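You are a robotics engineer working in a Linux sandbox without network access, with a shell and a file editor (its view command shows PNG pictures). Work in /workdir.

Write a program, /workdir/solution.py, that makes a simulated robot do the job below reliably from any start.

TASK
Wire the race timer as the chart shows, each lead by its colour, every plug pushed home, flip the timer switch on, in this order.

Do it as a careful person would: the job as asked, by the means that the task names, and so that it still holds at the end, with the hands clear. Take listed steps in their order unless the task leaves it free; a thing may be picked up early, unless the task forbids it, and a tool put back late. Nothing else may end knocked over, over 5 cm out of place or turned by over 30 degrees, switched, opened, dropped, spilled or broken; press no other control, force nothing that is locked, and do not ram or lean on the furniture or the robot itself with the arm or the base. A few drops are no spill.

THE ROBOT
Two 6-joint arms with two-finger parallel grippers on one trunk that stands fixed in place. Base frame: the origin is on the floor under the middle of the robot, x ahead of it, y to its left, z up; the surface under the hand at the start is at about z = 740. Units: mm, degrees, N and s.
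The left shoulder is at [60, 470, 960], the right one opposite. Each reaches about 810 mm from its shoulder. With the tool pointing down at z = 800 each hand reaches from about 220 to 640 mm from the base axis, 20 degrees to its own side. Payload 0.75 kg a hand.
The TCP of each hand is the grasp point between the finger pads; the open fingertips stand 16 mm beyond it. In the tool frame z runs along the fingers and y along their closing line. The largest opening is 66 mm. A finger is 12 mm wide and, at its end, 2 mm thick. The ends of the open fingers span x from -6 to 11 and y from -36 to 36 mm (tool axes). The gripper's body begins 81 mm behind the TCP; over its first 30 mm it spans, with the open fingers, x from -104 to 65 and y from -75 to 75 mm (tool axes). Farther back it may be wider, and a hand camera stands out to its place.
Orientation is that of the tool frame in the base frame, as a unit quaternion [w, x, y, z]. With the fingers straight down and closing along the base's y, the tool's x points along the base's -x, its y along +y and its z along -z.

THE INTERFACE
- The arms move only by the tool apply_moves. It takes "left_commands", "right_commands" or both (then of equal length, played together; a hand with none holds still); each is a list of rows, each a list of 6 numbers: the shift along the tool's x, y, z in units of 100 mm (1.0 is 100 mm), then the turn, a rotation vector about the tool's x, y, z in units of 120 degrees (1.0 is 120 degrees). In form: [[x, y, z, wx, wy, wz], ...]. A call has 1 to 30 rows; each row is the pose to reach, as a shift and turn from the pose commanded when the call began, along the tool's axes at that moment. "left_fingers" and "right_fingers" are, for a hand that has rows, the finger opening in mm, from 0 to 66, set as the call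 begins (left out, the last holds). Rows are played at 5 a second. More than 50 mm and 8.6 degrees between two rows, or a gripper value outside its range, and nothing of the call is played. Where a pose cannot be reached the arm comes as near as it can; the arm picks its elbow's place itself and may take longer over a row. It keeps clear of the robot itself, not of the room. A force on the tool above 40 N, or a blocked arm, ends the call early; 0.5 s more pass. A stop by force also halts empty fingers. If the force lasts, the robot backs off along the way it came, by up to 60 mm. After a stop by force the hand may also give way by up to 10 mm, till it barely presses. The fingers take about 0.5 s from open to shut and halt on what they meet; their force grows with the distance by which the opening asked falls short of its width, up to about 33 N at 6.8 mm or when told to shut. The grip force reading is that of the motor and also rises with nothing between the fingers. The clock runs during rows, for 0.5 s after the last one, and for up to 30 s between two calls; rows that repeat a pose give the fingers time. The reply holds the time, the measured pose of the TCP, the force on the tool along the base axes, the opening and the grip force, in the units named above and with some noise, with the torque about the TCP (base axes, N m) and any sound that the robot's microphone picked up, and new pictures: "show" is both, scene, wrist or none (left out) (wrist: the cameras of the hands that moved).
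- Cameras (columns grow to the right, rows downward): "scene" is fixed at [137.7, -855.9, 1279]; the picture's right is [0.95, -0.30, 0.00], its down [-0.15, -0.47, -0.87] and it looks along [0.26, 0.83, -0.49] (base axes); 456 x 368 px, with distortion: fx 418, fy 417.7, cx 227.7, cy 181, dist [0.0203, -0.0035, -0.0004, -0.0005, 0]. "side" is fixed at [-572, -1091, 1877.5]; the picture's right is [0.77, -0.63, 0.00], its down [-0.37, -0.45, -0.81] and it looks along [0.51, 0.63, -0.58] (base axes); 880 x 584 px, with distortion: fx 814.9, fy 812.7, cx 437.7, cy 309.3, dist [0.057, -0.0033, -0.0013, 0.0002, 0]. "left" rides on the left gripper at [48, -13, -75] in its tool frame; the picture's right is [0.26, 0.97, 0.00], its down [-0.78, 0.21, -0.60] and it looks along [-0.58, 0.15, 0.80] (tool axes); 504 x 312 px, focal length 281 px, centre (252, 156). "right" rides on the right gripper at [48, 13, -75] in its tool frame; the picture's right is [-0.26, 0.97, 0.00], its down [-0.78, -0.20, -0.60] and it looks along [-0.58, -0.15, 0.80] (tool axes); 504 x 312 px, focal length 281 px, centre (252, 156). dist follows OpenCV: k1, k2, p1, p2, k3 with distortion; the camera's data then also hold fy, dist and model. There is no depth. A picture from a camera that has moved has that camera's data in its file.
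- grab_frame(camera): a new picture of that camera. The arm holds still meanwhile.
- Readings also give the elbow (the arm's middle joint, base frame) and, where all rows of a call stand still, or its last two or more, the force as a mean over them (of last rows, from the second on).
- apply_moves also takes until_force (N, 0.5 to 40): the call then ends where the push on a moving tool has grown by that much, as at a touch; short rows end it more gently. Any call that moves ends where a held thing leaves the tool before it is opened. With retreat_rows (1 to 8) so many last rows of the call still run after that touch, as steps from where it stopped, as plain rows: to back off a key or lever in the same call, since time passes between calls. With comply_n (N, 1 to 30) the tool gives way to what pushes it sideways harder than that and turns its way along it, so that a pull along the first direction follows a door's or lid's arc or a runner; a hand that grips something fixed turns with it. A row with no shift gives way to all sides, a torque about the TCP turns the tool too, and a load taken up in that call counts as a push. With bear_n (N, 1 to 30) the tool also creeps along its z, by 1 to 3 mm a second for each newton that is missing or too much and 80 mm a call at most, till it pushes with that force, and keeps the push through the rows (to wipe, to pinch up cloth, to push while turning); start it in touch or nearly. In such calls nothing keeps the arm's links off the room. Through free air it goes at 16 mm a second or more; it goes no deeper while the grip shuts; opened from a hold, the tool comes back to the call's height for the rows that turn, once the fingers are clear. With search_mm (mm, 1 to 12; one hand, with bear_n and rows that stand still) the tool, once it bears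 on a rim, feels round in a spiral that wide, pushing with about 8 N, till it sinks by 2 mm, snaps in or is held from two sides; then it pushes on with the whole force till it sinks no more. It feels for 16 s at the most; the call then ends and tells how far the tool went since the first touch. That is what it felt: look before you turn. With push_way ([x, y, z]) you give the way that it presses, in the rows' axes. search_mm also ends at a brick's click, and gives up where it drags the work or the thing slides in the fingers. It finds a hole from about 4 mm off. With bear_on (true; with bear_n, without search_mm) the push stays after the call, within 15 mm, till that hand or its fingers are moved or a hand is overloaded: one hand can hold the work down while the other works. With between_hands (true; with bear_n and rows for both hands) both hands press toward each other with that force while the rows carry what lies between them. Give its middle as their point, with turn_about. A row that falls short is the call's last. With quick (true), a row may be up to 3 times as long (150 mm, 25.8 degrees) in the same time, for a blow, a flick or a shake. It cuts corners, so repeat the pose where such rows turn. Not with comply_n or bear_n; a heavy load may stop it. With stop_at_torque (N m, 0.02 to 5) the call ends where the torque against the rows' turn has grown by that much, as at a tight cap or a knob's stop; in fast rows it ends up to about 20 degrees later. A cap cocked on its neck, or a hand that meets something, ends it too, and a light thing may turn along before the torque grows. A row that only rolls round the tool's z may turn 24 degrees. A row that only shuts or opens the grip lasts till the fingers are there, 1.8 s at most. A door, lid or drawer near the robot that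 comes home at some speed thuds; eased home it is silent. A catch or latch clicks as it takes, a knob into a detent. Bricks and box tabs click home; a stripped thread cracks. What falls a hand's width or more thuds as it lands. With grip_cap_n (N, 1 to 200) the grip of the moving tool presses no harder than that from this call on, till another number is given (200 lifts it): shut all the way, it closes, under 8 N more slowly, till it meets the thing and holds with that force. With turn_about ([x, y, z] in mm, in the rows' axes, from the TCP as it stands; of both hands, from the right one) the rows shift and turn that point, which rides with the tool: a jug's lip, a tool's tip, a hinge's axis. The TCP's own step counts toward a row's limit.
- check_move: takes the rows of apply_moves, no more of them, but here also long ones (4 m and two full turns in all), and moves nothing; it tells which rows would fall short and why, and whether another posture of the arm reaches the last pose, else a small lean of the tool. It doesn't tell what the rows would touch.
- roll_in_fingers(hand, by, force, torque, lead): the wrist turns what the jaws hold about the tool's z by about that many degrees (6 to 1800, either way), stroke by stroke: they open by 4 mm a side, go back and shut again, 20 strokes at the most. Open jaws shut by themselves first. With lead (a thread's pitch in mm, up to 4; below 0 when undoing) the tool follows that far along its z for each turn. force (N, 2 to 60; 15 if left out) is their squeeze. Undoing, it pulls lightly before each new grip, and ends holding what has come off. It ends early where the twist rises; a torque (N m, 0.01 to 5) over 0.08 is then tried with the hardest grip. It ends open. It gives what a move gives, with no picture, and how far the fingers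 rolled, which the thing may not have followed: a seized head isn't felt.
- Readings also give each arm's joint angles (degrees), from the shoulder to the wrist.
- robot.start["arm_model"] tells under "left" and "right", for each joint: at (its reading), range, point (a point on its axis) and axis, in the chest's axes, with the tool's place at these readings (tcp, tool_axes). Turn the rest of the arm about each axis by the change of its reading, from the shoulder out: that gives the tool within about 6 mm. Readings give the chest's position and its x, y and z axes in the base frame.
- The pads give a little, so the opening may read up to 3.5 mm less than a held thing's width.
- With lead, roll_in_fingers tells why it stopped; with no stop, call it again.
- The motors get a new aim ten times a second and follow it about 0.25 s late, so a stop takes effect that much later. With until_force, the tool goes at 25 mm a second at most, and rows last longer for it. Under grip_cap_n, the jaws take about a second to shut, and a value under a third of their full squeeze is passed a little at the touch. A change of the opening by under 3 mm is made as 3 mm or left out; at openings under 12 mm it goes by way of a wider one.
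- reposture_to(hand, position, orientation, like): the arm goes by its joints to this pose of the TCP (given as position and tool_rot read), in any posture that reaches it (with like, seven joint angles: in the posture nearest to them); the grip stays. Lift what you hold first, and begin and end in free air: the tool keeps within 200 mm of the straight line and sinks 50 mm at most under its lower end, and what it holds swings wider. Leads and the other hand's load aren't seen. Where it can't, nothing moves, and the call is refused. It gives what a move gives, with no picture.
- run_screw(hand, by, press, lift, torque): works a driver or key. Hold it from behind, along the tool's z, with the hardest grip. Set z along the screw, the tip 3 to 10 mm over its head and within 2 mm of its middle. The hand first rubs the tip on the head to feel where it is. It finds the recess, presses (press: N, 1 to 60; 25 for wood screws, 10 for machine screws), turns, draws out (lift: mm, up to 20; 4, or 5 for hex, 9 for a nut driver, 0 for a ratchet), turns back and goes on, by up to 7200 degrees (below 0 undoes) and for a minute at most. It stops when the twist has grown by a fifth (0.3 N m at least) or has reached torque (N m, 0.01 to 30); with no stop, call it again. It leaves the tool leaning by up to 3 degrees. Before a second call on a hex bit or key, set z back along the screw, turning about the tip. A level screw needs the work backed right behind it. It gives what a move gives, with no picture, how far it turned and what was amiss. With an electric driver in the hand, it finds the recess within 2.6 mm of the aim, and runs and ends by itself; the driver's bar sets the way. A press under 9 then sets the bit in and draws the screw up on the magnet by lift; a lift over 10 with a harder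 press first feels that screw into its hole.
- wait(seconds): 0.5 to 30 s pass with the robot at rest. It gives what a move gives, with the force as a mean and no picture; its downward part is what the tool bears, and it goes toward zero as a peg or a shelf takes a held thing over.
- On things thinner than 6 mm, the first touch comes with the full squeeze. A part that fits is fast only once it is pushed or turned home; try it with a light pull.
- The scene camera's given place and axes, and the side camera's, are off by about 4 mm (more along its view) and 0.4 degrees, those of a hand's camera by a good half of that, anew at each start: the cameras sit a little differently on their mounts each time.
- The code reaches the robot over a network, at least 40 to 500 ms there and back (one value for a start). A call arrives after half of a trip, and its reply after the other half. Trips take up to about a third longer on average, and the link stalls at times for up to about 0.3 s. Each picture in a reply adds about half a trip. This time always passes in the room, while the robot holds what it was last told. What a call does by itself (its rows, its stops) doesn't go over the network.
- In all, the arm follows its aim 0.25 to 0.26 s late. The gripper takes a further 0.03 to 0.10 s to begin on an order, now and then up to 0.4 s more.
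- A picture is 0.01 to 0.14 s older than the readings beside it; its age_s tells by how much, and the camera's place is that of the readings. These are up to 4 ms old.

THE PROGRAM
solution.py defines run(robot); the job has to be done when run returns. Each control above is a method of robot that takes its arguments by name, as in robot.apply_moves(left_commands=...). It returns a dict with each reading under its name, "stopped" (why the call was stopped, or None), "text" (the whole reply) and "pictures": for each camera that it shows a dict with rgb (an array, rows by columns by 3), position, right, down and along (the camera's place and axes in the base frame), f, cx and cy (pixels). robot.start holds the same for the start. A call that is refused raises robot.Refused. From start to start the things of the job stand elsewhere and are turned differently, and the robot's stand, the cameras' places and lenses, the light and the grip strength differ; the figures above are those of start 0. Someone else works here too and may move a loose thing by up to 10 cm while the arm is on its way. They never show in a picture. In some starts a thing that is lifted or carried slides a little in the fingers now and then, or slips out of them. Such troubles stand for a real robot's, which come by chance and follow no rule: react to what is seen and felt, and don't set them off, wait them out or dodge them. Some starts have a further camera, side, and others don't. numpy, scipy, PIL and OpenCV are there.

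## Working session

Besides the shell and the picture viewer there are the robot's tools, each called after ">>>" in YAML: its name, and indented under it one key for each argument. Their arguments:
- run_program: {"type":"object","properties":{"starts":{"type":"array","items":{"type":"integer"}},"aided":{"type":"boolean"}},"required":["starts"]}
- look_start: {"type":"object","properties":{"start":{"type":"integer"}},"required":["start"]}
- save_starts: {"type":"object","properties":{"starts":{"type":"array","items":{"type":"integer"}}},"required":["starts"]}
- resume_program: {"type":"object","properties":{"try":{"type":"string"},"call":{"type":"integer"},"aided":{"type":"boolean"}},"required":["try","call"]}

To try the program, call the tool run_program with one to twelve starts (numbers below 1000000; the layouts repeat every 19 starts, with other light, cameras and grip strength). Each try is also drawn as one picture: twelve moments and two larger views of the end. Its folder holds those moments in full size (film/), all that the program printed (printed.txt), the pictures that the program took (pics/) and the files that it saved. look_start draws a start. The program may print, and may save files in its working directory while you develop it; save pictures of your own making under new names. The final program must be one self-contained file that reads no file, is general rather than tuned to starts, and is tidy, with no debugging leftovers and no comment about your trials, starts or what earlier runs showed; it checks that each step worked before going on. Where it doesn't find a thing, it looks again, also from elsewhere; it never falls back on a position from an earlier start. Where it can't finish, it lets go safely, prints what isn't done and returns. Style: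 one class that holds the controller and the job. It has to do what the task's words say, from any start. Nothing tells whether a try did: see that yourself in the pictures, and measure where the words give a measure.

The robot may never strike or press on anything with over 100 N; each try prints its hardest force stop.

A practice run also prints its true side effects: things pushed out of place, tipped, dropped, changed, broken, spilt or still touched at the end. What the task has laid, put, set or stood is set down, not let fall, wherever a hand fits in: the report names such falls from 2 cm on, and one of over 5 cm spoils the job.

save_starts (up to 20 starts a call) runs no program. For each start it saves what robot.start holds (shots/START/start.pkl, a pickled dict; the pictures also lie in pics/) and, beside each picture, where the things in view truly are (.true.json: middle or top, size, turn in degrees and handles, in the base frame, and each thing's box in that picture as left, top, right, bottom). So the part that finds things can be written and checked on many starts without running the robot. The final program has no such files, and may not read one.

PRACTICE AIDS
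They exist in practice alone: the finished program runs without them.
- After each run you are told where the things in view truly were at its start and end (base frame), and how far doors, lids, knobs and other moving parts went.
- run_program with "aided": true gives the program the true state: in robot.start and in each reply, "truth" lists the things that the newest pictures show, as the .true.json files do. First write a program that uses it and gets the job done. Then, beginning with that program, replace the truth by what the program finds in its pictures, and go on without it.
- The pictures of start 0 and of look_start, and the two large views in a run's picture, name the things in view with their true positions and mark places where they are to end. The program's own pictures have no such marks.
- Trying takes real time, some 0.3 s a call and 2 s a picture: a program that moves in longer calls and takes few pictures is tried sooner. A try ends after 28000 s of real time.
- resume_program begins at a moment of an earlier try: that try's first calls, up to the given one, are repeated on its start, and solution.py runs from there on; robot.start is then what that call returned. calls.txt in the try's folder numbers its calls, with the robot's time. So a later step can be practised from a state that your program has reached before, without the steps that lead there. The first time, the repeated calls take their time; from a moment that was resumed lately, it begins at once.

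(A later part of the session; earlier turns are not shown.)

```bash
cd /workdir; ls; wc -l parts/*.py; cat parts/a_geo.py
```

```text
__pycache__
build.sh
core.py
parts
pics
runs
shots
solution.py
start0
tmp
  423 parts/a_geo.py
   55 parts/b_plug.py
  199 parts/c_ctl.py
  677 total
"""Wire the race timer as its chart shows, then switch it on.

Everything is planned in the frame of the row of boxes: the origin lies on the table, in the
plane of the sockets; x points into the sockets, y to the robot's left and z up.
Lengths are in mm and angles in degrees. A pose is a 4 x 4 matrix.
"""
import cv2
import numpy as np
from scipy import ndimage
from scipy.spatial.transform import Rotation

HANDS = ("left", "right")
JOINTS = [0, 1, 3, 4, 5, 6]

# The boxes as (colour, middle y, width), their common height, depth and edge radius.
BOXES = (("yellow", 269.3, 60.0), ("black", 174.9, 70.0), ("white", 0.0, 210.0),
         ("grey", -174.3, 89.8), ("green", -293.3, 89.0))
BOX_HEIGHT, BOX_DEPTH, BOX_RADIUS = 68.6, 70.0, 4.0
SOCKET_HEIGHT = 38.9
# Each socket as (y, colour of the lead that the chart draws to it).
SOCKETS = {
    "gate box": (269.4, "yellow"), "battery": (174.9, "black"), "timer power": (80.0, "black"),
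    "timer gate": (40.0, "yellow"), "timer lane 1": (0.0, "red"), "timer lane 2": (-40.0, "blue"),
    "timer screen": (-80.0, "grey"), "screen": (-174.5, "grey"),
    "finish lane 1": (-273.8, "red"), "finish lane 2": (-313.3, "blue"),
}
# Half width and half height of the hole that takes each lead's plug.
HOLES = {"yellow": (2.0, 2.0), "red": (2.0, 2.0), "blue": (2.0, 2.0),
         "black": (2.9, 2.9), "grey": (7.0, 2.7)}

# Outlines of the two fingers in the left hand's picture, by opening; the right is its mirror.
FINGER_OUTLINES = {
    12: ([(0, 145), (50, 101), (122, 116), (241, 86), (243, 104), (178, 312), (0, 312)],
         [(276, 96), (268, 118), (277, 312), (504, 312), (504, 200), (417, 181)]),
    30: ([(0, 88), (50, 92), (92, 101), (216, 80), (215, 102), (130, 312), (0, 312)],
         [(300, 102), (290, 125), (310, 312), (504, 312), (504, 200), (470, 194)]),
    66: ([(0, 76), (50, 74), (100, 71), (163, 67), (162, 95), (30, 312), (0, 312)],
         [(346, 113), (334, 135), (375, 312), (504, 312), (504, 192), (470, 175)]),
}


# ---------------------------------------------------------------- poses

def turn(vector):
    """Rotation matrix (or matrices) of a rotation vector in degrees."""
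    return Rotation.from_rotvec(vector, degrees=True).as_matrix()


def pose(position=(0, 0, 0), axes=np.eye(3)):
    matrix = np.eye(4)
    matrix[:3, :3], matrix[:3, 3] = axes, position
    return matrix


def inverse(matrix):
    return pose(-matrix[:3, :3].T @ matrix[:3, 3], matrix[:3, :3].T)


def place(matrix, points):
    return np.asarray(points, float) @ matrix[:3, :3].T + matrix[:3, 3]


def nudge(matrix, step):
    """Shift a pose by step[:3] and turn it about its own origin by step[3:], in outer axes."""
    return pose(matrix[:3, 3] + step[:3], turn(step[3:6]) @ matrix[:3, :3])


def offset(start, end):
    """The step for which nudge(start, step) is end."""
    rotation = Rotation.from_matrix(end[:3, :3] @ start[:3, :3].T)
    return np.r_[end[:3, 3] - start[:3, 3], rotation.as_rotvec(degrees=True)]


def shifted(matrix, x=0.0, y=0.0, z=0.0):
    return pose(matrix[:3, 3] + (x, y, z), matrix[:3, :3])


def heading_pose(position, heading, pitch=0.0, roll=0.0):
    """A pose whose x points along the heading, dipping by the pitch."""
    return pose(position, Rotation.from_euler("ZYX", [heading, pitch, roll], degrees=True).as_matrix())


def tool_pose(position, heading, tilt):
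    """The tool with its fingers leaning from straight down toward the heading."""
    return heading_pose(position, heading, 180.0 - tilt)


def heading_of(matrix):
    return np.degrees(np.arctan2(matrix[1, 0], matrix[0, 0]))


def wrap(angle):
    return (angle + 180.0) % 360.0 - 180.0


def lever(axes, arms):
    """Steps (as columns) of a pose for one degree about each axis, at the given arms from them."""
    return np.vstack([np.radians(np.cross(axes, arms).T), np.transpose(axes)])


# ---------------------------------------------------------------- the arm's kinematics

def read_chain(model, chest):
    axes = np.array(model["axis"], float)[JOINTS]
    tool_axes = Rotation.from_matrix(np.transpose(model["tool_axes"])).as_matrix()
    return {"at": np.array(model["at"])[JOINTS], "range": np.array(model["range"])[JOINTS],
            "points": np.array(model["point"])[JOINTS] + chest,
            "axes": axes / np.linalg.norm(axes, axis=1, keepdims=True),
            "tool": pose(np.add(model["tcp"], chest), tool_axes)}


def forward(chain, angles):
    """The tool's pose in the base frame, and a point on and the axis of each joint."""
    link, points, axes = np.eye(4), [], []
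    for point, axis, rotation in zip(chain["points"], chain["axes"],
                                     turn(chain["axes"] * (angles - chain["at"])[:, None])):
        points.append(place(link, point))
        axes.append(link[:3, :3] @ axis)
        link = link @ pose(point - rotation @ point, rotation)
    return link @ chain["tool"], np.array(points), np.array(axes)


def backward(chain, target, angles):
    """Joint angles near the given ones that put the tool at a base frame pose, or None."""
    for _ in range(40):
        tool, points, axes = forward(chain, angles)
        error = offset(tool, target) * (1, 1, 1, 3, 3, 3)
        if np.linalg.norm(error) < 0.2:
            return angles
        jacobian = lever(axes, tool[:3, 3] - points) * np.array([1, 1, 1, 3, 3, 3])[:, None]
        step = np.linalg.solve(jacobian.T @ jacobian + 0.003 * np.eye(6), jacobian.T @ error)
        angles = angles + step * min(1.0, 20.0 / np.abs(step).max())
    return None


def joint_loads(tool, points, axes):
    """Rough torque of the arm's own weight on each joint, in N m."""
    weights = ((1, (points[1] + points[2]) / 2, 8.0), (2, (points[2] + points[4]) / 2, 8.0),
               (5, place(tool, (3, 0, -120)), 9.0))
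    return np.array([sum(np.cross(middle - points[joint], (0, 0, -weight)) @ axes[joint]
                         for last, middle, weight in weights if last >= joint)
                     for joint in range(6)]) / 1000.0


# ---------------------------------------------------------------- pictures

def make_view(picture):
    """A picture with its camera's lens and its pose as given, in the base frame."""
    axes = Rotation.from_matrix(np.transpose([picture["right"], picture["down"], picture["along"]]))
    rgb = np.ascontiguousarray(picture["rgb"])
    return {"pose": pose(picture["position"], axes.as_matrix()), "rgb": rgb,
            "f": np.array([picture["f"], picture.get("fy", picture["f"])]),
            "centre": np.array([picture["cx"], picture["cy"]]) - 0.5, "dist": picture.get("dist"),
            "even": cv2.GaussianBlur(16 * np.sqrt(rgb.astype(np.float32) + 4), (0, 0), 0.7),
            "hidden": np.zeros(rgb.shape[:2], bool)}


def project(view, points, camera=None):
    camera = view["pose"] if camera is None else camera
    local = (np.asarray(points, float) - camera[:3, 3]) @ camera[:3, :3]
    flat = local[..., :2] / np.maximum(local[..., 2:], 1.0)
    if view["dist"] is not None:
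        k1, k2, p1, p2 = view["dist"][:4]
        x, y = flat[..., 0], flat[..., 1]
        r = np.minimum(x * x + y * y, 2.0)
        gain = 1 + k1 * r + k2 * r * r
        flat = np.stack([x * gain + 2 * p1 * x * y + p2 * (r + 2 * x * x),
                         y * gain + p1 * (r + 2 * y * y) + 2 * p2 * x * y], -1)
    return flat * view["f"] + view["centre"]


def in_sight(view, pixels, border=3):
    """Which pixels lie in the picture and are not hidden by the robot's own hand."""
    height, width = view["hidden"].shape
    column, row = np.moveaxis(np.round(np.clip(pixels, -1e4, 1e4)).astype(int), -1, 0)
    inside = (column >= border) & (column < width - border) & (row >= border) & (row < height - border)
    return inside & ~view["hidden"][np.clip(row, 0, height - 1), np.clip(column, 0, width - 1)]


def sample(image, pixels):
    """The image's values at any array of (column, row) places."""
    flat = pixels.reshape(-1, 2).astype(np.float32)
    padded = np.vstack([flat, np.zeros((512 - len(flat) % 512, 2), np.float32)]).reshape(-1, 512, 2)
    values = cv2.remap(image, padded, None, cv2.INTER_LINEAR, borderMode=cv2.BORDER_REPLICATE)
    return values.reshape((-1,) + image.shape[2:])[:len(flat)].reshape(pixels.shape[:-1] + image.shape[2:])


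def finger_mask(hand, opening, shape, margin):
    mask = np.zeros(shape, np.uint8)
    openings = sorted(FINGER_OUTLINES)
    for finger in (0, 1):
        outlines = np.array([FINGER_OUTLINES[known][finger] for known in openings], float)
        outline = np.apply_along_axis(lambda values: np.interp(opening, openings, values), 0, outlines)
        cv2.fillPoly(mask, [np.round(outline).astype(np.int32)], 1)
    mask = cv2.dilate(mask, cv2.getStructuringElement(cv2.MORPH_ELLIPSE, (2 * margin + 1,) * 2)) > 0
    return mask if hand == "left" else mask[:, ::-1].copy()


def block_edges(low, high, radius, eye, spacing):
    """Points on the edges of a rounded block that the eye sees, their tangents and weights."""
    points, tangents, weights = [], [], []
    for along in range(3):
        first, second = (along + 1) % 3, (along + 2) % 3
        span = high[along] - low[along] - 2.4 * radius
        count = max(2, int(span / spacing))
        for side_1, side_2 in ((-1, -1), (-1, 1), (1, -1), (1, 1)):
            line = np.zeros((count, 3))
            line[:, along] = low[along] + 1.2 * radius + span * (np.arange(count) + 0.5) / count
            line[:, first] = high[first] - radius if side_1 > 0 else low[first] + radius
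            line[:, second] = high[second] - radius if side_2 > 0 else low[second] + radius
            sight = eye - line[0]
            sees_1, sees_2 = side_1 * sight[first] > radius, side_2 * sight[second] > radius
            if not (sees_1 or sees_2):
                continue
            normal = np.zeros(3)
            if sees_1 and sees_2:
                normal[[first, second]] = side_1, side_2
            else:
                sign = side_1 * side_2 * (1 if sees_1 else -1)
                normal[[first, second]] = -sign * sight[second], sign * sight[first]
            points.append(line + radius * normal / np.linalg.norm(normal))
            tangents.append(np.tile(np.eye(3)[along], (count, 1)))
            weights.append(np.full(count, 0.5 if sees_1 and sees_2 else 1.0))
    return np.vstack(points), np.vstack(tangents), np.concatenate(weights)


def behind_block(points, eye, low, high):
    rays = np.where(np.abs(points - eye) < 1e-9, 1e-9, points - eye)
    one, other = (low - eye) / rays, (high - eye) / rays
    enter, leave = np.minimum(one, other).max(-1), np.maximum(one, other).min(-1)
    return (enter < leave) & (enter < 1) & (leave > 0)


def edge_normals(view, points, tangents, camera=None):
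    pixels = project(view, points, camera)
    along = project(view, points + 0.5 * tangents, camera) - pixels
    along /= np.linalg.norm(along, axis=1, keepdims=True) + 1e-9
    return pixels, np.c_[-along[:, 1], along[:, 0]]


def find_edges(view, pixels, normals, reach):
    """The clearest edge within reach across each pixel: where it is, and its contrast."""
    steps = np.arange(-reach - 1, reach + 1.01, 0.5)
    across = pixels[:, None] + normals[:, None] * steps[:, None]
    along = np.c_[normals[:, 1], -normals[:, 0]][:, None]
    profile = sum(sample(view["even"], across + along * side) for side in (-1.5, 0, 1.5)) / 3
    slope, steps = np.linalg.norm(profile[:, 2:] - profile[:, :-2], axis=2), steps[1:-1]
    merit = np.minimum(slope, 25 + 0.2 * slope) * np.exp(-0.5 * (steps / reach) ** 2)
    merit[:, 1:-1] *= (slope[:, 1:-1] >= slope[:, 2:]) & (slope[:, 1:-1] >= slope[:, :-2])
    merit[:, [0, -1]] = 0
    rows, best = np.arange(len(pixels)), np.clip(merit.argmax(1), 1, len(steps) - 2)
    distance = steps[best] + 0.5 * peak(slope[rows, best - 1], slope[rows, best], slope[rows, best + 1])
    found = pixels + normals * distance[:, None]
    return found, slope[rows, best] * ((merit[rows, best] > 2.5) & in_sight(view, found))


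def peak(before, top, after):
    """Place of the peak of a parabola through three neighbouring values."""
    return 0.5 * np.clip((before - after) / np.minimum(before - 2 * top + after, -1e-9), -1, 1)


def robust_fit(residuals, weights, scale, values, information):
    """Values that keep weighted residuals small, outliers aside, against a prior centred on zero."""
    for _ in range(4):
        errors = residuals(values)
        jacobian = np.transpose([(residuals(values + 1e-3 * unit) - errors) / 1e-3
                                 for unit in np.eye(len(values))])
        trust = weights ** 2 / (1 + (errors / scale) ** 2)
        gained = jacobian.T @ (jacobian * trust[:, None])
        values = values - np.linalg.solve(gained + information,
                                          jacobian.T @ (trust * errors) + information @ values)
    return values, gained, residuals(values)


# ---------------------------------------------------------------- finding the boxes

def box_bounds():
    return [(np.array([0, y - width / 2, 0]), np.array([BOX_DEPTH, y + width / 2, BOX_HEIGHT]))
            for _, y, width in BOXES]


def socket_place(name):
    return np.array([0.0, SOCKETS[name][0], SOCKET_HEIGHT])


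def box_edges(camera, spacing):
    eye, bounds, parts = camera[:3, 3], box_bounds(), []
    for index, (low, high) in enumerate(bounds):
        points, tangents, weights = block_edges(low, high, BOX_RADIUS, eye, spacing)
        seen = (points - eye) @ camera[:3, 2] > 30
        for other in bounds[:index] + bounds[index + 1:]:
            seen &= ~behind_block(points, eye, *other)
        parts.append((points[seen], tangents[seen], (weights * np.where(points[:, 2] < 4, 0.6, 1))[seen]))
    return [np.concatenate(part) for part in zip(*parts)]


def find_hole(view, camera, name, reach):
    """The pixel of an empty socket within reach (mm) of where the camera pose puts it, or None."""
    middle, colour = socket_place(name), SOCKETS[name][1]
    sight = middle - camera[:3, 3]
    distance = np.linalg.norm(sight)
    half_width, half_height = HOLES[colour]
    if sight[0] < 0.3 * distance or distance > 330 or sight @ camera[:3, 2] < 30:
        return None
    zoom = 4
    columns, rows, slack = int((half_width + 2.5) * zoom), int((half_height + 2.5) * zoom), int(reach * zoom)
    y, z = np.meshgrid(np.arange(-columns - slack, columns + slack + 1) / zoom,
                       np.arange(-rows - slack, rows + slack + 1) / zoom)
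    face = sample(view["rgb"].astype(np.float32).mean(2),
                  project(view, middle + np.stack([0 * y, y, z], -1), camera))
    y, z = y[slack:-slack, slack:-slack], z[slack:-slack, slack:-slack]
    outside = (np.maximum(abs(y) - half_width, abs(z) - half_height) if colour == "grey"
               else np.hypot(y, z) - half_width)
    light = (outside > 0) & (outside < 0.8) if name == "battery" else outside > 0
    pattern = cv2.GaussianBlur(light.astype(np.float32), (0, 0), 0.8 * zoom * distance / view["f"][0])
    match = cv2.matchTemplate(face, pattern, cv2.TM_CCOEFF_NORMED)
    _, likeness, _, (column, row) = cv2.minMaxLoc(match)
    if likeness < 0.7 or not (0 < column < 2 * slack and 0 < row < 2 * slack):
        return None
    middle = middle + np.array([0, column + peak(*match[row, column - 1:column + 2]) - slack,
                                row + peak(*match[row - 1:row + 2, column]) - slack]) / zoom
    corners = [(0, a * half_width, b * half_height) for a in (-1, 1) for b in (-1, 1)]
    return project(view, middle, camera) if in_sight(view, project(view, middle + corners, camera)).all() else None


def search_boxes(view, spread):
    """The turn of the camera, of up to spread degrees, that lays the boxes' edges on the picture's."""
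    camera = view["pose"]
    smooth = cv2.GaussianBlur(view["even"], (0, 0), 1.0)
    right, down = cv2.Sobel(smooth, -1, 1, 0) / 8, cv2.Sobel(smooth, -1, 0, 1) / 8
    maps = []
    for angle in np.arange(12) * np.pi / 12:
        across = np.linalg.norm(right * np.cos(angle) + down * np.sin(angle), axis=2)
        along = np.linalg.norm(down * np.cos(angle) - right * np.sin(angle), axis=2)
        edge = np.clip((across - 1.5 * along) / 12, 0, 1) * ~view["hidden"]
        maps.append(cv2.GaussianBlur(cv2.dilate(edge, np.ones((3, 3), np.uint8)), (0, 0), 1.5))
    maps = np.pad(maps, ((0, 0), (1, 1), (1, 1)))
    points, tangents, _ = box_edges(camera, 10)
    pixels, normals = edge_normals(view, points, tangents)
    near = (np.abs(pixels - view["centre"]) < view["centre"] + 50).all(1)
    slant = np.round(np.arctan2(normals[near, 1], normals[near, 0]) / np.pi * 12).astype(int) % 12
    local = place(inverse(camera), points[near]).astype(np.float32)
    grid = np.arange(-spread, spread + 0.1, 0.7)
    turns = np.reshape(np.meshgrid(grid, grid, np.arange(-4, 5) * spread / 6), (3, -1)).T
    best = (-1.0, None)
    for depth in (0.0, -1.2 * spread, 1.2 * spread):
        turned = (local - np.float32([0, 0, depth])) @ turn(turns).astype(np.float32)
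        pixels = np.round(turned[..., :2] / turned[..., 2:] * view["f"] + view["centre"]).astype(int) + 1
        scores = maps[slant, np.clip(pixels[..., 1], 0, maps.shape[1] - 1),
                      np.clip(pixels[..., 0], 0, maps.shape[2] - 1)].sum(1)
        if scores.max() > best[0]:
            best = (scores.max(), np.r_[camera[:3, 2] * depth, camera[:3, :3] @ turns[scores.argmax()]])
    return best[1]


def fit_boxes(view, step, covariance, reaches, empty):
    """Correct the camera's pose by the boxes' edges and empty sockets.

    Gives the step from the view's pose, the information gained, how many edge points fit,
    how many were looked for, and the sockets that were found.
    """
    for reach in reaches:
        camera = nudge(view["pose"], step)
        points, tangents, weights = box_edges(camera, 4)
        pixels, normals = edge_normals(view, points, tangents, camera)
        seen = in_sight(view, pixels)
        points, pixels, normals, weights = points[seen], pixels[seen], normals[seen], weights[seen]
        found, contrast = find_edges(view, pixels, normals, reach)
        holes = {name: find_hole(view, camera, name, 0.7 * reach + 0.5) for name in empty}
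        holes = {name: pixel for name, pixel in holes.items() if pixel is not None}
        places = np.reshape([socket_place(name) for name in holes], (-1, 3))
        spots = np.reshape(list(holes.values()), (-1, 2))

        def residuals(values):
            moved = nudge(view["pose"], values)
            return np.r_[((project(view, points, moved) - found) * normals).sum(1),
                         (project(view, places, moved) - spots).ravel()]

        trust = np.r_[0.5 * weights * np.minimum(1, contrast / 10), np.full(spots.size, 4.0)]
        step, gained, errors = robust_fit(residuals, trust, 0.3 * reach, step, np.linalg.inv(covariance))
    fitting = ((np.abs(errors[:len(points)]) < 1.0) & (contrast > 0)).sum()
    return step, gained, fitting, len(points), list(holes)


def colour_maps(rgb):
    """How much each pixel looks like each colour of the job, from 0 to 1."""
    level = np.log(cv2.GaussianBlur(rgb.astype(np.float32), (0, 0), 0.6) + 12)
    lit = level.mean(2) > np.median(level.mean(2))
    plain = lit & (np.ptp(level, axis=2) < 0.35)
    level = level - np.median(level[plain if plain.any() else lit], axis=0)
    red, green, blue = np.moveaxis(level, -1, 0)
    ramp = lambda values, low, high: np.clip((values - low) / (high - low), 0, 1)
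    neutral = 1 - ramp(np.ptp(level, axis=2), 0.25, 0.45)
    return {"red": ramp(red - np.maximum(green, blue), 0.35, 0.65),
            "blue": ramp(blue - red, 0.35, 0.7) * ramp(blue - green, 0.1, 0.25),
            "green": ramp(green - np.maximum(red, blue), 0.2, 0.45),
            "yellow": ramp(green - blue, 0.45, 0.8) * ramp(red - green, -0.1, 0.05),
            "black": ramp(-level.max(2), 0.6, 0.9) * neutral,
            "white": ramp(level.min(2), -0.3, 0.15) * neutral,
            "grey": neutral * (1 - ramp(-level.max(2), 0.8, 1.1))}


def guess_boxes(views, table):
    """The pose of the boxes' frame in the base frame that fits their colours in the views best."""
    spots = {colour: np.array([(x, y + side * width, z) for side in np.linspace(-0.4, 0.4, 5)
                               for x, z in ((0, 15), (0, 45), (12, BOX_HEIGHT), (55, BOX_HEIGHT))])
             for colour, y, width in BOXES}
    worth = {"yellow": 1.5, "black": 0.5, "white": 0.7, "grey": 0.3, "green": 2.0}
    maps = [colour_maps(view["rgb"]) for view in views]
    best = np.array([520.0, 0.0, 0.0])
    for spans, counts, blur in (((240, 320, 24), (25, 33, 9), 3.0), ((20, 20, 4), (11, 11, 9), 1.5)):
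        guesses = best + np.reshape(np.meshgrid(*map(np.linspace, np.negative(spans), spans, counts)), (3, -1)).T
        axes = turn(guesses[:, 2:] * (0, 0, 1))
        origins = np.c_[guesses[:, :2], np.full(len(guesses), table)]
        scores = np.zeros(len(guesses))
        for colour, points in spots.items():
            points = np.einsum("nij,pj->npi", axes, points) + origins[:, None]
            for view, likeness in zip(views, maps):
                pixels = project(view, points)
                values = sample(cv2.GaussianBlur(likeness[colour], (0, 0), blur), pixels)
                scores += view.get("worth", 1.0) * worth[colour] * (values * in_sight(view, pixels)).mean(1)
        best = guesses[scores.argmax()]
    return heading_pose((best[0], best[1], table), best[2]), scores.max()
```

```bash
cd /workdir; cat parts/b_plug.py; cat parts/c_ctl.py; cat tmp/devjob.py; cat solution.py; cat build.sh
```

```text
# ---------------------------------------------------------------- finding the plugs

# A plug's frame lies in the middle of its body, x toward its tip and z up.
BODY_LENGTH, BODY_HEIGHT, BODY_RADIUS, SLEEVE_LENGTH = 26.0, 13.0, 2.0, 10.0
# Width of the body and length of the pin of each lead's plugs.
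PLUGS = {"yellow": (13.0, 14.0), "red": (13.0, 14.0), "blue": (13.0, 14.0),
         "black": (13.0, 10.0), "grey": (18.0, 9.0)}


def body_half(colour):
    return np.array([BODY_LENGTH, PLUGS[colour][0], BODY_HEIGHT]) / 2


def plug_edges(colour, eye):
    """Points on the edges of a plug's body and sleeve that an eye in its frame sees."""
    half = body_half(colour)
    points, tangents, weights = block_edges(-half, half, BODY_RADIUS, eye, 1.0)
    weights = np.where(weights < 1, 0.3, 1.0)
    side = np.array([0, eye[2], -eye[1]]) / np.hypot(eye[1], eye[2])
    back = np.tile(np.linspace(1.5, SLEEVE_LENGTH - 1, 6), 2)[:, None]
    sleeve = (-half[0] - back) * (1, 0, 0) + side * (3.7 - 0.12 * back) * np.repeat([[1], [-1]], 6, 0)
    seen = ~behind_block(sleeve, eye, -half, half)
    sleeve_reach = np.array([[-half[0] - SLEEVE_LENGTH - 15, -3.9, -3.9], [-half[0] - 0.2, 3.9, 3.9]])
    clear = ~behind_block(points, eye, *sleeve_reach)
    return (np.vstack([points[clear], sleeve[seen]]),
            np.vstack([tangents[clear], np.tile((1.0, 0, 0), (seen.sum(), 1))]),
            np.r_[weights[clear], np.full(seen.sum(), 0.4)])


def fit_plug(view, colour, expected, covariance, start, reaches):
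    """A plug's pose by its edges, as a step in the expected pose's own axes.

    Gives the step, the information gained, and the shares of its outline that fit and that are in sight.
    """
    step = np.array(start, float)
    for reach in reaches:
        plug = expected @ nudge(np.eye(4), step)
        points, tangents, weights = plug_edges(colour, place(inverse(plug), view["pose"][:3, 3]))
        pixels, normals = edge_normals(view, points, tangents, inverse(plug) @ view["pose"])
        seen = in_sight(view, pixels)
        shown = seen[weights == 1].mean()
        points, pixels, normals, weights = points[seen], pixels[seen], normals[seen], weights[seen]
        found, contrast = find_edges(view, pixels, normals, reach)

        def residuals(values):
            moved = place(expected @ nudge(np.eye(4), values), points)
            return ((project(view, moved) - found) * normals).sum(1)

        step, gained, errors = robust_fit(residuals, weights * np.minimum(1, contrast / 8), 0.3 * reach,
                                          step, np.linalg.inv(covariance))
    outline = weights == 1
    fitting = ((np.abs(errors) < 1.0) & (contrast > 0))[outline].sum() / max(1, outline.sum())
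    return step, gained, fitting, shown


# ---------------------------------------------------------------- the controller and the job

# What is unknown about an arm, with its spread: joint offsets, sag under load, play,
# a fixed offset at the tool, and a remainder that holds only near the present posture.
ARM_SPREADS = np.r_[[1.0, 1.0, 1.0, 2.5, 2.5, 3.0], [0.0, 0.1, 0.25, 1.0, 1.0, 0.0],
                    [0.0, 0.2, 0.2, 0.4, 0.4, 0.0], [4.0, 4.0, 5.0, 0.5, 0.5, 0.5],
                    [0.8, 0.8, 0.8, 0.25, 0.25, 0.25]]
BASE_SPREADS = np.array([25.0, 25.0, 3.0, 3.0])
ARM_SLOTS = {"left": slice(4, 34), "right": slice(34, 64)}
SIDE = {"left": 1.0, "right": -1.0}
TABLE_HEIGHT = 740.0


class RaceTimerJob:
    """Keeps track of where the hands truly are, moves them, and does the job."""

    def __init__(self, robot):
        self.robot = robot
        self.reply = robot.start
        chest = np.array(self.reply["chest position"])
        self.chains = {hand: read_chain(robot.start["arm_model"][hand], chest) for hand in HANDS}
        self.base = np.eye(4)
        self.errors = np.zeros(64)
        self.covariance = np.diag(np.r_[BASE_SPREADS, ARM_SPREADS, ARM_SPREADS] ** 2) + 1e-8 * np.eye(64)
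        self.mounts = {hand: inverse(self.reading(hand)) @ make_view(self.reply["pictures"][hand])["pose"]
                       for hand in HANDS}
        self.given_mounts = dict(self.mounts)
        self.aims = {hand: self.reading(hand) for hand in HANDS}
        self.filled = set()

    # ------------------------------------------------------------ where the hands are

    def reading(self, hand):
        w, x, y, z = self.reply[hand + "_tool_rot"]
        return pose(self.reply[hand + "_position"], Rotation.from_quat([x, y, z, w]).as_matrix())

    def angles(self, hand):
        return np.array(self.reply[hand + "_joint angles"])[JOINTS]

    def opening(self, hand):
        return self.reply[hand + "_gripper_width"]

    def base_pose(self):
        return heading_pose(self.errors[:3], self.errors[3]) @ self.base

    def true_tool(self, hand, angles=None, reading=None):
        """Where the tool truly is for a reading, and how that depends on the estimated errors."""
        if angles is None:
            angles, reading = self.angles(hand), self.reading(hand)
        offsets, sag, play, at_tool, remainder = self.errors[ARM_SLOTS[hand]].reshape(5, 6)
        nominal, points, axes = forward(self.chains[hand], angles)
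        loads = joint_loads(nominal, points, axes)
        leaning = np.tanh(loads / 0.03)
        bent, points, axes = forward(self.chains[hand], angles + offsets + sag * loads + play * leaning)
        base = self.base_pose()
        tool = nudge(base @ bent @ inverse(nominal) @ reading @ nudge(np.eye(4), at_tool), remainder)
        joints = lever(axes @ base[:3, :3].T, tool[:3, 3] - place(base, points))
        jacobian = np.zeros((6, 64))
        jacobian[:3, :3] = np.eye(3)
        jacobian[:, 3:4] = lever([(0, 0, 1)], [tool[:3, 3] - self.errors[:3]])
        jacobian[:, ARM_SLOTS[hand]] = np.hstack([joints, joints * loads, joints * leaning,
                                                  np.kron(np.eye(2), tool[:3, :3]), np.eye(6)])
        return tool, jacobian

    def tool(self, hand):
        return self.true_tool(hand)[0]

    def learn(self, jacobian, step, information):
        """Take in a measured step from the expected pose, with the information it carries."""
        spread = self.covariance @ jacobian.T
        gain = spread @ np.linalg.solve(information @ jacobian @ spread + np.eye(len(step)), information)
        self.errors = self.errors + gain @ step
        self.covariance = self.covariance - gain @ spread.T
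        self.covariance = (self.covariance + self.covariance.T) / 2

    def take(self, reply):
        """Make a reply the present state; what was learnt of a posture fades as the arm leaves it."""
        before = {hand: self.angles(hand) for hand in HANDS}
        self.reply = reply
        for hand in HANDS:
            kept = np.exp(-np.linalg.norm(self.angles(hand) - before[hand]) / 80.0)
            slots = np.arange(ARM_SLOTS[hand].stop - 6, ARM_SLOTS[hand].stop)
            self.errors[slots] *= kept
            self.covariance[slots] *= kept
            self.covariance[:, slots] *= kept
            self.covariance[slots, slots] += (1 - kept ** 2) * ARM_SPREADS[-6:] ** 2
        return reply

    # ------------------------------------------------------------ looking

    def view(self, hand):
        """A picture from a hand at rest, posed where that hand is believed to be."""
        view = make_view(self.robot.grab_frame(camera=hand)["pictures"][hand])
        view["reading"] = view["pose"] @ inverse(self.given_mounts[hand])
        view["hand"], view["angles"] = hand, self.angles(hand)
        view["hidden"] = finger_mask(hand, self.opening(hand), view["hidden"].shape, 10)
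        self.pose_view(view)
        return view

    def pose_view(self, view):
        """Set a view's pose by the present estimate; gives its dependence on the errors."""
        tool, jacobian = self.true_tool(view["hand"], view["angles"], view["reading"])
        view["tool"], view["pose"] = tool, tool @ self.mounts[view["hand"]]
        jacobian[:3] += np.radians(np.cross(jacobian[3:].T, view["pose"][:3, 3] - tool[:3, 3]).T)
        return jacobian

    def take_bearings(self, view, step=None):
        """Correct the estimate by the boxes in a view. Gives the sockets seen, or None if nothing fits."""
        jacobian = self.pose_view(view)
        noise = np.diag([0.15, 0.15, 0.15, 0.05, 0.05, 0.05]) ** 2
        covariance = jacobian @ self.covariance @ jacobian.T + noise
        reaches = (3, 2, 2) if step is None else (7, 5, 3, 2, 2)
        empty = [name for name in SOCKETS if name not in self.filled]
        step, gained, fitting, sought, holes = fit_boxes(
            view, np.zeros(6) if step is None else step, covariance, reaches, empty)
        view["fit"] = (step, fitting, sought, holes)
        if (fitting < 25 or fitting < 0.45 * sought) and not holes:
            return None
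        gained = gained + 1e-6 * np.eye(6)
        measured = step + np.linalg.solve(gained, np.linalg.solve(covariance, step))
        self.learn(jacobian, measured, np.linalg.inv(np.linalg.inv(gained) + noise))
        self.pose_view(view)
        return holes

    # ------------------------------------------------------------ moving

    def solve(self, hand, target, angles):
        """The reading, and the joint angles near the given ones, at which the tool truly is at target."""
        base = self.base_pose()
        reading = inverse(base) @ target
        for _ in range(3):
            angles = backward(self.chains[hand], reading, angles)
            if angles is None:
                return None, None
            reading = reading @ inverse(self.true_tool(hand, angles, reading)[0]) @ target
        return reading, angles

    def play(self, hand, aims, rest=0, **options):
        """Play a list of aims (commanded poses in the base frame) as the rows of one call."""
        rows = []
        for aim in list(aims) + [aims[-1]] * rest:
            step = offset(np.eye(4), inverse(self.aims[hand]) @ aim)
            rows.append([float(value) for value in step / (100, 100, 100, 120, 120, 120)])
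        if "fingers" in options:
            options[hand + "_fingers"] = float(options.pop("fingers"))
        reply = self.take(self.robot.apply_moves(**{hand + "_commands": rows}, **options))
        start, self.aims[hand] = self.aims[hand], aims[-1]
        if reply["stopped"]:
            way, gone = offset(start, aims[-1]), offset(start, self.reading(hand))
            self.aims[hand] = nudge(start, way * np.clip(gone @ way / max(way @ way, 1e-9), 0, 1))
        return reply

    def glide(self, hand, aim, pace=30.0, rest=1, **options):
        """Command a straight move to an aim, at about pace mm a row."""
        start = self.aims[hand]
        step = offset(start, aim)
        count = int(max(1, np.ceil(np.linalg.norm(step[:3]) / pace), np.ceil(np.linalg.norm(step[3:]) / 7.0)))
        aims = [nudge(start, step * (index + 1) / count) for index in range(count)]
        for first in range(0, count, 26):
            reply = self.play(hand, aims[first:first + 26], rest * (first + 26 >= count), **options)
            if reply["stopped"]:
                break
        return reply

    def move(self, hand, target, tolerance=None, **options):
        """Bring the tool to a true pose; with a tolerance, make up for the joints' friction."""
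        reading, _ = self.solve(hand, target, self.angles(hand))
        reply = self.glide(hand, reading, **options)
        for _ in range(6 if tolerance else 0):
            miss = offset(self.reading(hand), reading)
            if reply["stopped"] or np.linalg.norm(miss * (1, 1, 1, 2, 2, 2)) < tolerance:
                break
            reply = self.glide(hand, nudge(self.aims[hand], 0.8 * miss))
        return reply

    def calibrate(self):
        views = [make_view(picture) for picture in self.reply["pictures"].values()]
        for name, view in zip(self.reply["pictures"], views):
            if name in HANDS:
                view["hidden"], view["worth"] = finger_mask(name, 66, view["hidden"].shape, 8), 0.4
        self.base = inverse(guess_boxes(views, TABLE_HEIGHT)[0])
        for hand in HANDS:
            self.move(hand, self.rest_pose(hand))
        for hand in HANDS:
            side = SIDE[hand]
            for index, (x, y, z, heading, tilt) in enumerate((
                    (-130, 40, 150, -10, 20), (-110, 230, 130, 0, 30),
                    (-110, 100, 130, -50, 20), (-130, 180, 140, 35, 20))):
                self.move(hand, tool_pose((x, side * y, z), side * heading, tilt), rest=2)
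                view = self.view(hand)
                start = view["pose"]
                step = offset(start, nudge(view["pose"], search_boxes(view, 9 if index < 1 else 4)))
                self.take_bearings(view, step)
            self.move(hand, self.rest_pose(hand))

    def rest_pose(self, hand):
        return self.base_pose() @ tool_pose((270, 360 * SIDE[hand], TABLE_HEIGHT + 230), 0, 10)
import sys, pickle, time; sys.path.insert(0,'/workdir')
from core import *
np.set_printoptions(precision=1,suppress=True,linewidth=200)
class Dev(RaceTimerJob):
    def __init__(s,robot,state=None):
        if state: s.__dict__.update(pickle.load(open(state,'rb'))); s.robot=robot; s.reply=robot.start
        else: super().__init__(robot); s.truth0=robot.start.get('truth')
        s.views=[]; s.calls=[]; s.talk=False
    def mark(s,name):
        print('MARK',name,s.reply['clock']); pickle.dump({k:v for k,v in s.__dict__.items() if k not in('robot','reply','views','calls')},open(name+'.pkl','wb'))
    def view(s,hand,tag=None):
        v=super().view(hand); v['tag']=tag; v['open']=s.opening(hand); v['clock']=s.reply['clock']; v['base']=s.base_pose(); s.views.append(v); return v
    def play(s,hand,aims,rest=0,**o):
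        r=super().play(hand,aims,rest,**o)
        s.calls.append((hand,s.aims[hand],s.reading(hand),s.angles(hand),{k:v for k,v in r.items() if k not in('pictures',)},o))
        if s.talk:
            extra=[l for l in r['text'].split('\n') if not l.startswith(('left','right','chest','clock'))]
            print(f"{r['clock']:.1f}",hand[0],'aim-read',offset(s.reading(hand),s.aims[hand]),'true',s.tool(hand)[:3,3],'T',r[hand+'_ft_torque'],'F',r[hand+'_force'],'w',s.opening(hand),r[hand+'_grip_force'],extra)
        return r
    def truth(s):
        r=s.robot.grab_frame(camera='side'); T=r.get('truth',[])
        return T
    def save(s):
        pickle.dump(dict(views=[{k:v for k,v in w.items() if k!='even'} for w in s.views],calls=s.calls,errors=s.errors,cov=s.covariance,base=s.base,mounts=s.mounts,chains=s.chains,truth=s.truth0),open('log.pkl','wb'))
    def origin(s):
        sw=[t for t in s.truth0 if 'switch' in t['name']][0]['centre']; return np.array([sw[0]-48,sw[1]+47,740])
    def true_plugs(s,colour):
        T=s.truth(); o=[]
        for t in T:
            if t['name']==colour+' plug': o.append((np.array(t['centre'])-s.origin(),t.get('yaw'),t.get('tilt')))
        return o
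import sys; sys.path.insert(0,'/workdir/tmp')
from devjob import *
def run(robot):
    j=Dev(robot,'/workdir/runs/005_start0/m1.pkl'); h='right'
    try:
        j.aims[h]=shifted(j.aims[h],z=9.5)
        grip=inverse(j.hold)
        def inhand(v,grip):
            w=dict(v,hidden=v['hidden']&False)
            st,g,f,sh=fit_plug(w,'blue',v['tool']@grip,np.diag([5,1.5,3,.5,3,.5])**2,np.zeros(6),(9,7,5,3,2,2)); return grip@nudge(np.eye(4),st)
        S=pose(socket_place('timer lane 2')-(27,0,0))
        for x in (-30,-14,-5):
            j.move(h,shifted(S,x=x)@inverse(grip),pace=8); v=j.view(h,'x'); j.take_bearings(v,np.zeros(6)); grip=inhand(v,grip)
        j.talk=True
        print(j.true_plugs('blue')[0]); j.grip=grip; j.mark('m2')
        way=j.tool(h)[:3,:3].T@(1,0,0)
        for i in range(2):
            j.play(h,[j.aims[h]],rest=4,bear_n=15,search_mm=5,push_way=[float(x) for x in way]); v=j.view(h,'search'); print(j.true_plugs('blue')[0]); print(inhand(v,grip)[:3,3],grip[:3,3])
    finally: j.save()
#!/bin/bash
cd /workdir; cat parts/[a-z]_*.py > core.py
```

```bash
cd /workdir; cat tmp/v.py; cat tmp/f.py; cat tmp/e.py; ls runs runs/009_start0; cat runs/009_start0/printed.txt; cat runs/005_start0/printed.txt | tail -20
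```

```text
import sys,pickle,numpy as np,cv2
from PIL import Image
D=pickle.load(open(sys.argv[1]+'/log.pkl','rb')); V=D['views']
sel=[V[int(a)] for a in sys.argv[2:]]
ims=[]
for a,v in zip(sys.argv[2:],sel):
    im=(255*(v['rgb']/255.)**.7).astype(np.uint8).copy(); cv2.putText(im,f"{a} {v['tag']} {v['clock']:.0f}",(2,305),0,.45,(255,0,255)); ims.append(im)
while len(ims)%3 and len(ims)>3: ims.append(ims[0]*0)
Image.fromarray(np.vstack([np.hstack(ims[i:i+3]) for i in range(0,len(ims),3)])).save('/workdir/tmp/z.png')
import sys; sys.path.insert(0,'/workdir')
from core import *; import pickle
from PIL import Image
np.set_printoptions(precision=2,suppress=True,linewidth=200)
def even(v): v['even']=cv2.GaussianBlur(16 * np.sqrt(v['rgb'].astype(np.float32) + 4), (0, 0), 0.7); return v
def draw(v,colour,P,z=4,h=62):
    c=project(v,P[:3,3]); M=np.array([[z,0,-z*(c[0]-h)],[0,z,-z*(c[1]-h)]])
    im=cv2.warpAffine((255*(v['rgb']/255.)**.7).astype(np.uint8),M,(2*h*z,2*h*z),flags=cv2.INTER_CUBIC)
    pts=plug_edges(colour,place(inverse(P),v['pose'][:3,3]))[0]
    for u in project(v,place(P,np.vstack([pts,[(13+PLUGS[colour][1],0,0)]]))): cv2.circle(im,tuple(np.round(M@np.r_[u,1]).astype(int)),1,(255,0,255),-1)
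    return im
if __name__=='__main__':
    D=pickle.load(open('runs/004_start0/log.pkl','rb')); O=np.array([480,35,740]); out=[]
    t=[t for t in D['truth'] if t['name']=='blue plug' and abs(t['yaw'])<90][0]
    P=heading_pose(np.array(t['centre'])-O+[0,0,.5],t['yaw']+90)@pose((-2,0,0))
    for v in D['views'][-3:]:
        even(v); v['hidden']=finger_mask('right',30,(312,504),3)
        st,g,f,sh=fit_plug(v,'blue',P,np.diag([10,10,10,1,1,3.])**2,[-2,0,-3,0,0,0],(9,7,5,3,2,2))
        print(st,np.sqrt(np.diag(np.linalg.inv(g))),f,sh, 'in tool',(inverse(v['tool'])@P@nudge(np.eye(4),st))[:3,3]); out.append(draw(v,'blue',P@nudge(np.eye(4),st)))
    Image.fromarray(np.hstack(out)).save('tmp/z.png')
import sys; sys.path.insert(0,'/workdir')
from core import *; import pickle
np.set_printoptions(precision=2,suppress=True,linewidth=200,formatter={'float':lambda x:'%5.2f'%x})
D=pickle.load(open(sys.argv[1]+'/log.pkl','rb')); prev={}; pc={}
for h,aim,rd,q,r,o in D['calls'][int(sys.argv[2]):]:
    ch=D['chains'][h]; qr=backward(ch,rd,q); qa=backward(ch,aim,q)
    for _ in range(2):
        t,pts,axs=forward(ch,qr); J=lever(axs,t[:3,3]-pts); qr=qr+np.linalg.solve(J,offset(t,rd))
        t,pts,axs=forward(ch,qa); qa=qa+np.linalg.solve(lever(axs,t[:3,3]-pts),offset(t,aim))
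    W=np.r_[np.array(r.get(h+'_mean force',r[h+'_force']))/1000/np.pi*180,r[h+'_ft_torque']]
    print('dcmd',qa-pc.get(h,qa),'dq',qr-prev.get(h,qr),'lag',qa-qr,'tau',-J.T@W); prev[h]=qr; pc[h]=qa
print(q)
runs:
002_start0
003_start0
003_start1
003_start7
004_start0
005_start0
006_start0
007_start0
007_start5
008_start0
009_start0

runs/009_start0:
calls.txt
film
film.png
log.pkl
m2.pkl
pics
printed.txt
solution.py
(array([-32., -39.,  47.]), -90.0, 88)
MARK m2 77.5
96.5 r aim-read [-8.6 -3.2  2.9  1.1 -3.6 -5.3] true [-23.2 -37.4  47.2] T [-0.01, 0.25, 0.01] F [-23.9, -11.1, -2.4] w 11.8 32.8 ['the right tool went since the first touch: [1.1, -3.7, -3.8]']
(array([-24., -34.,  40.]), -85.0, 84)
[ 3.   1.1 11. ] [ 3.8  1.2 10. ]
113.7 r aim-read [-8.7 -4.  -0.3  1.1 -3.1 -5.5] true [-23.  -36.7  50.3] T [-0.22, 0.22, -0.07] F [-15.7, 1.6, 1.5] w 11.8 33.0 ['the right tool went since the first touch: [0.0, 0.8, 3.2]']
(array([-24., -34.,  43.]), -85.0, 85)
[ 3.1  1.1 10.9] [ 3.8  1.2 10. ]
[ 1.6 -1.9 -7.9 -0.7 -0.1  0.8] 0.9545454545454546 1.0
61.7 r aim-read [ 0.5  0.4 -1.1  0.3 -0.4  0.1] true [-56.9 -42.4  19.2] F [-4.5, -4.2, 1.8] w 28.1 0.0 None []
63.4 r aim-read [ -0.2  -0.1 -10.    0.1  -0.4   0.1] true [-56.  -41.9  11.1] F [-1.6, -1.1, 1.2] w 28.1 0.0 stopped in row 5 (right hand): the force on the tool changed by as much as was asked; the commanded pose now lies on the row's line, as far along as the tool got ["stopped in row 5 (right hand): the force on the tool changed by as much as was asked; the commanded pose now lies on the row's line, as far along as the tool got"]
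[-2.6  1.3  3.3 -0.6 -0.2 -0.1] 0.803030303030303 1.0 [[-0.9  0.  -0.3  5.2]
 [-0.   1.   0.   1. ]
 [ 0.3  0.  -0.9  8.7]
 [ 0.   0.   0.   1. ]]
65.2 r aim-read [ 0.5  0.9 -9.9  0.4 -0.7  0.1] true [-56.8 -42.9  11. ] F [-2.7, -3.0, 0.4] w 11.8 33.2 None []
66.6 r aim-read [ 3.2  3.3  5.3  1.5 -1.6  0. ] true [-60.3 -45.6  55.9] F [1.4, 1.3, -3.5] w 11.8 33.0 None []
70.3 r aim-read [ -0.3   0.9 -13.5   0.   -0.4  -0.3] true [-68.4 -40.8  72.5] F [-3.0, -6.2, 0.3] w 11.8 33.5 None []
[] (array([ 0.4,  0. ,  0.8, -0.1, -0.1,  0. ]), np.int64(58), 64, [])
71.8 r aim-read [ -1.2   2.  -14.4   0.3  -0.3   0.4] true [-39.7 -42.   63.4] F [-4.2, -7.5, 0.7] w 11.8 32.7 None []
[] (array([ 0.3, -0.3,  0.1, -0. ,  0. ,  0. ]), np.int64(56), 67, [])
[(array([-40., -40.,  57.]), -89.0, 89), (array([ -79., -407.,    6.]), -177.0, 90)]
MARK m1 71.8
```

```bash
cd /workdir; export OMP_NUM_THREADS=1 OPENBLAS_NUM_THREADS=1; python tmp/v.py 009_start0 1 2 3 4 || python tmp/v.py runs/009_start0 1 2 3 4
```

```text
Traceback (most recent call last):
  File "/workdir/tmp/v.py", line 3, in <module>
    D=pickle.load(open(sys.argv[1]+'/log.pkl','rb')); V=D['views']
                  ~~~~^^^^^^^^^^^^^^^^^^^^^^^^^^^^^
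FileNotFoundError: [Errno 2] No such file or directory: '009_start0/log.pkl'
```

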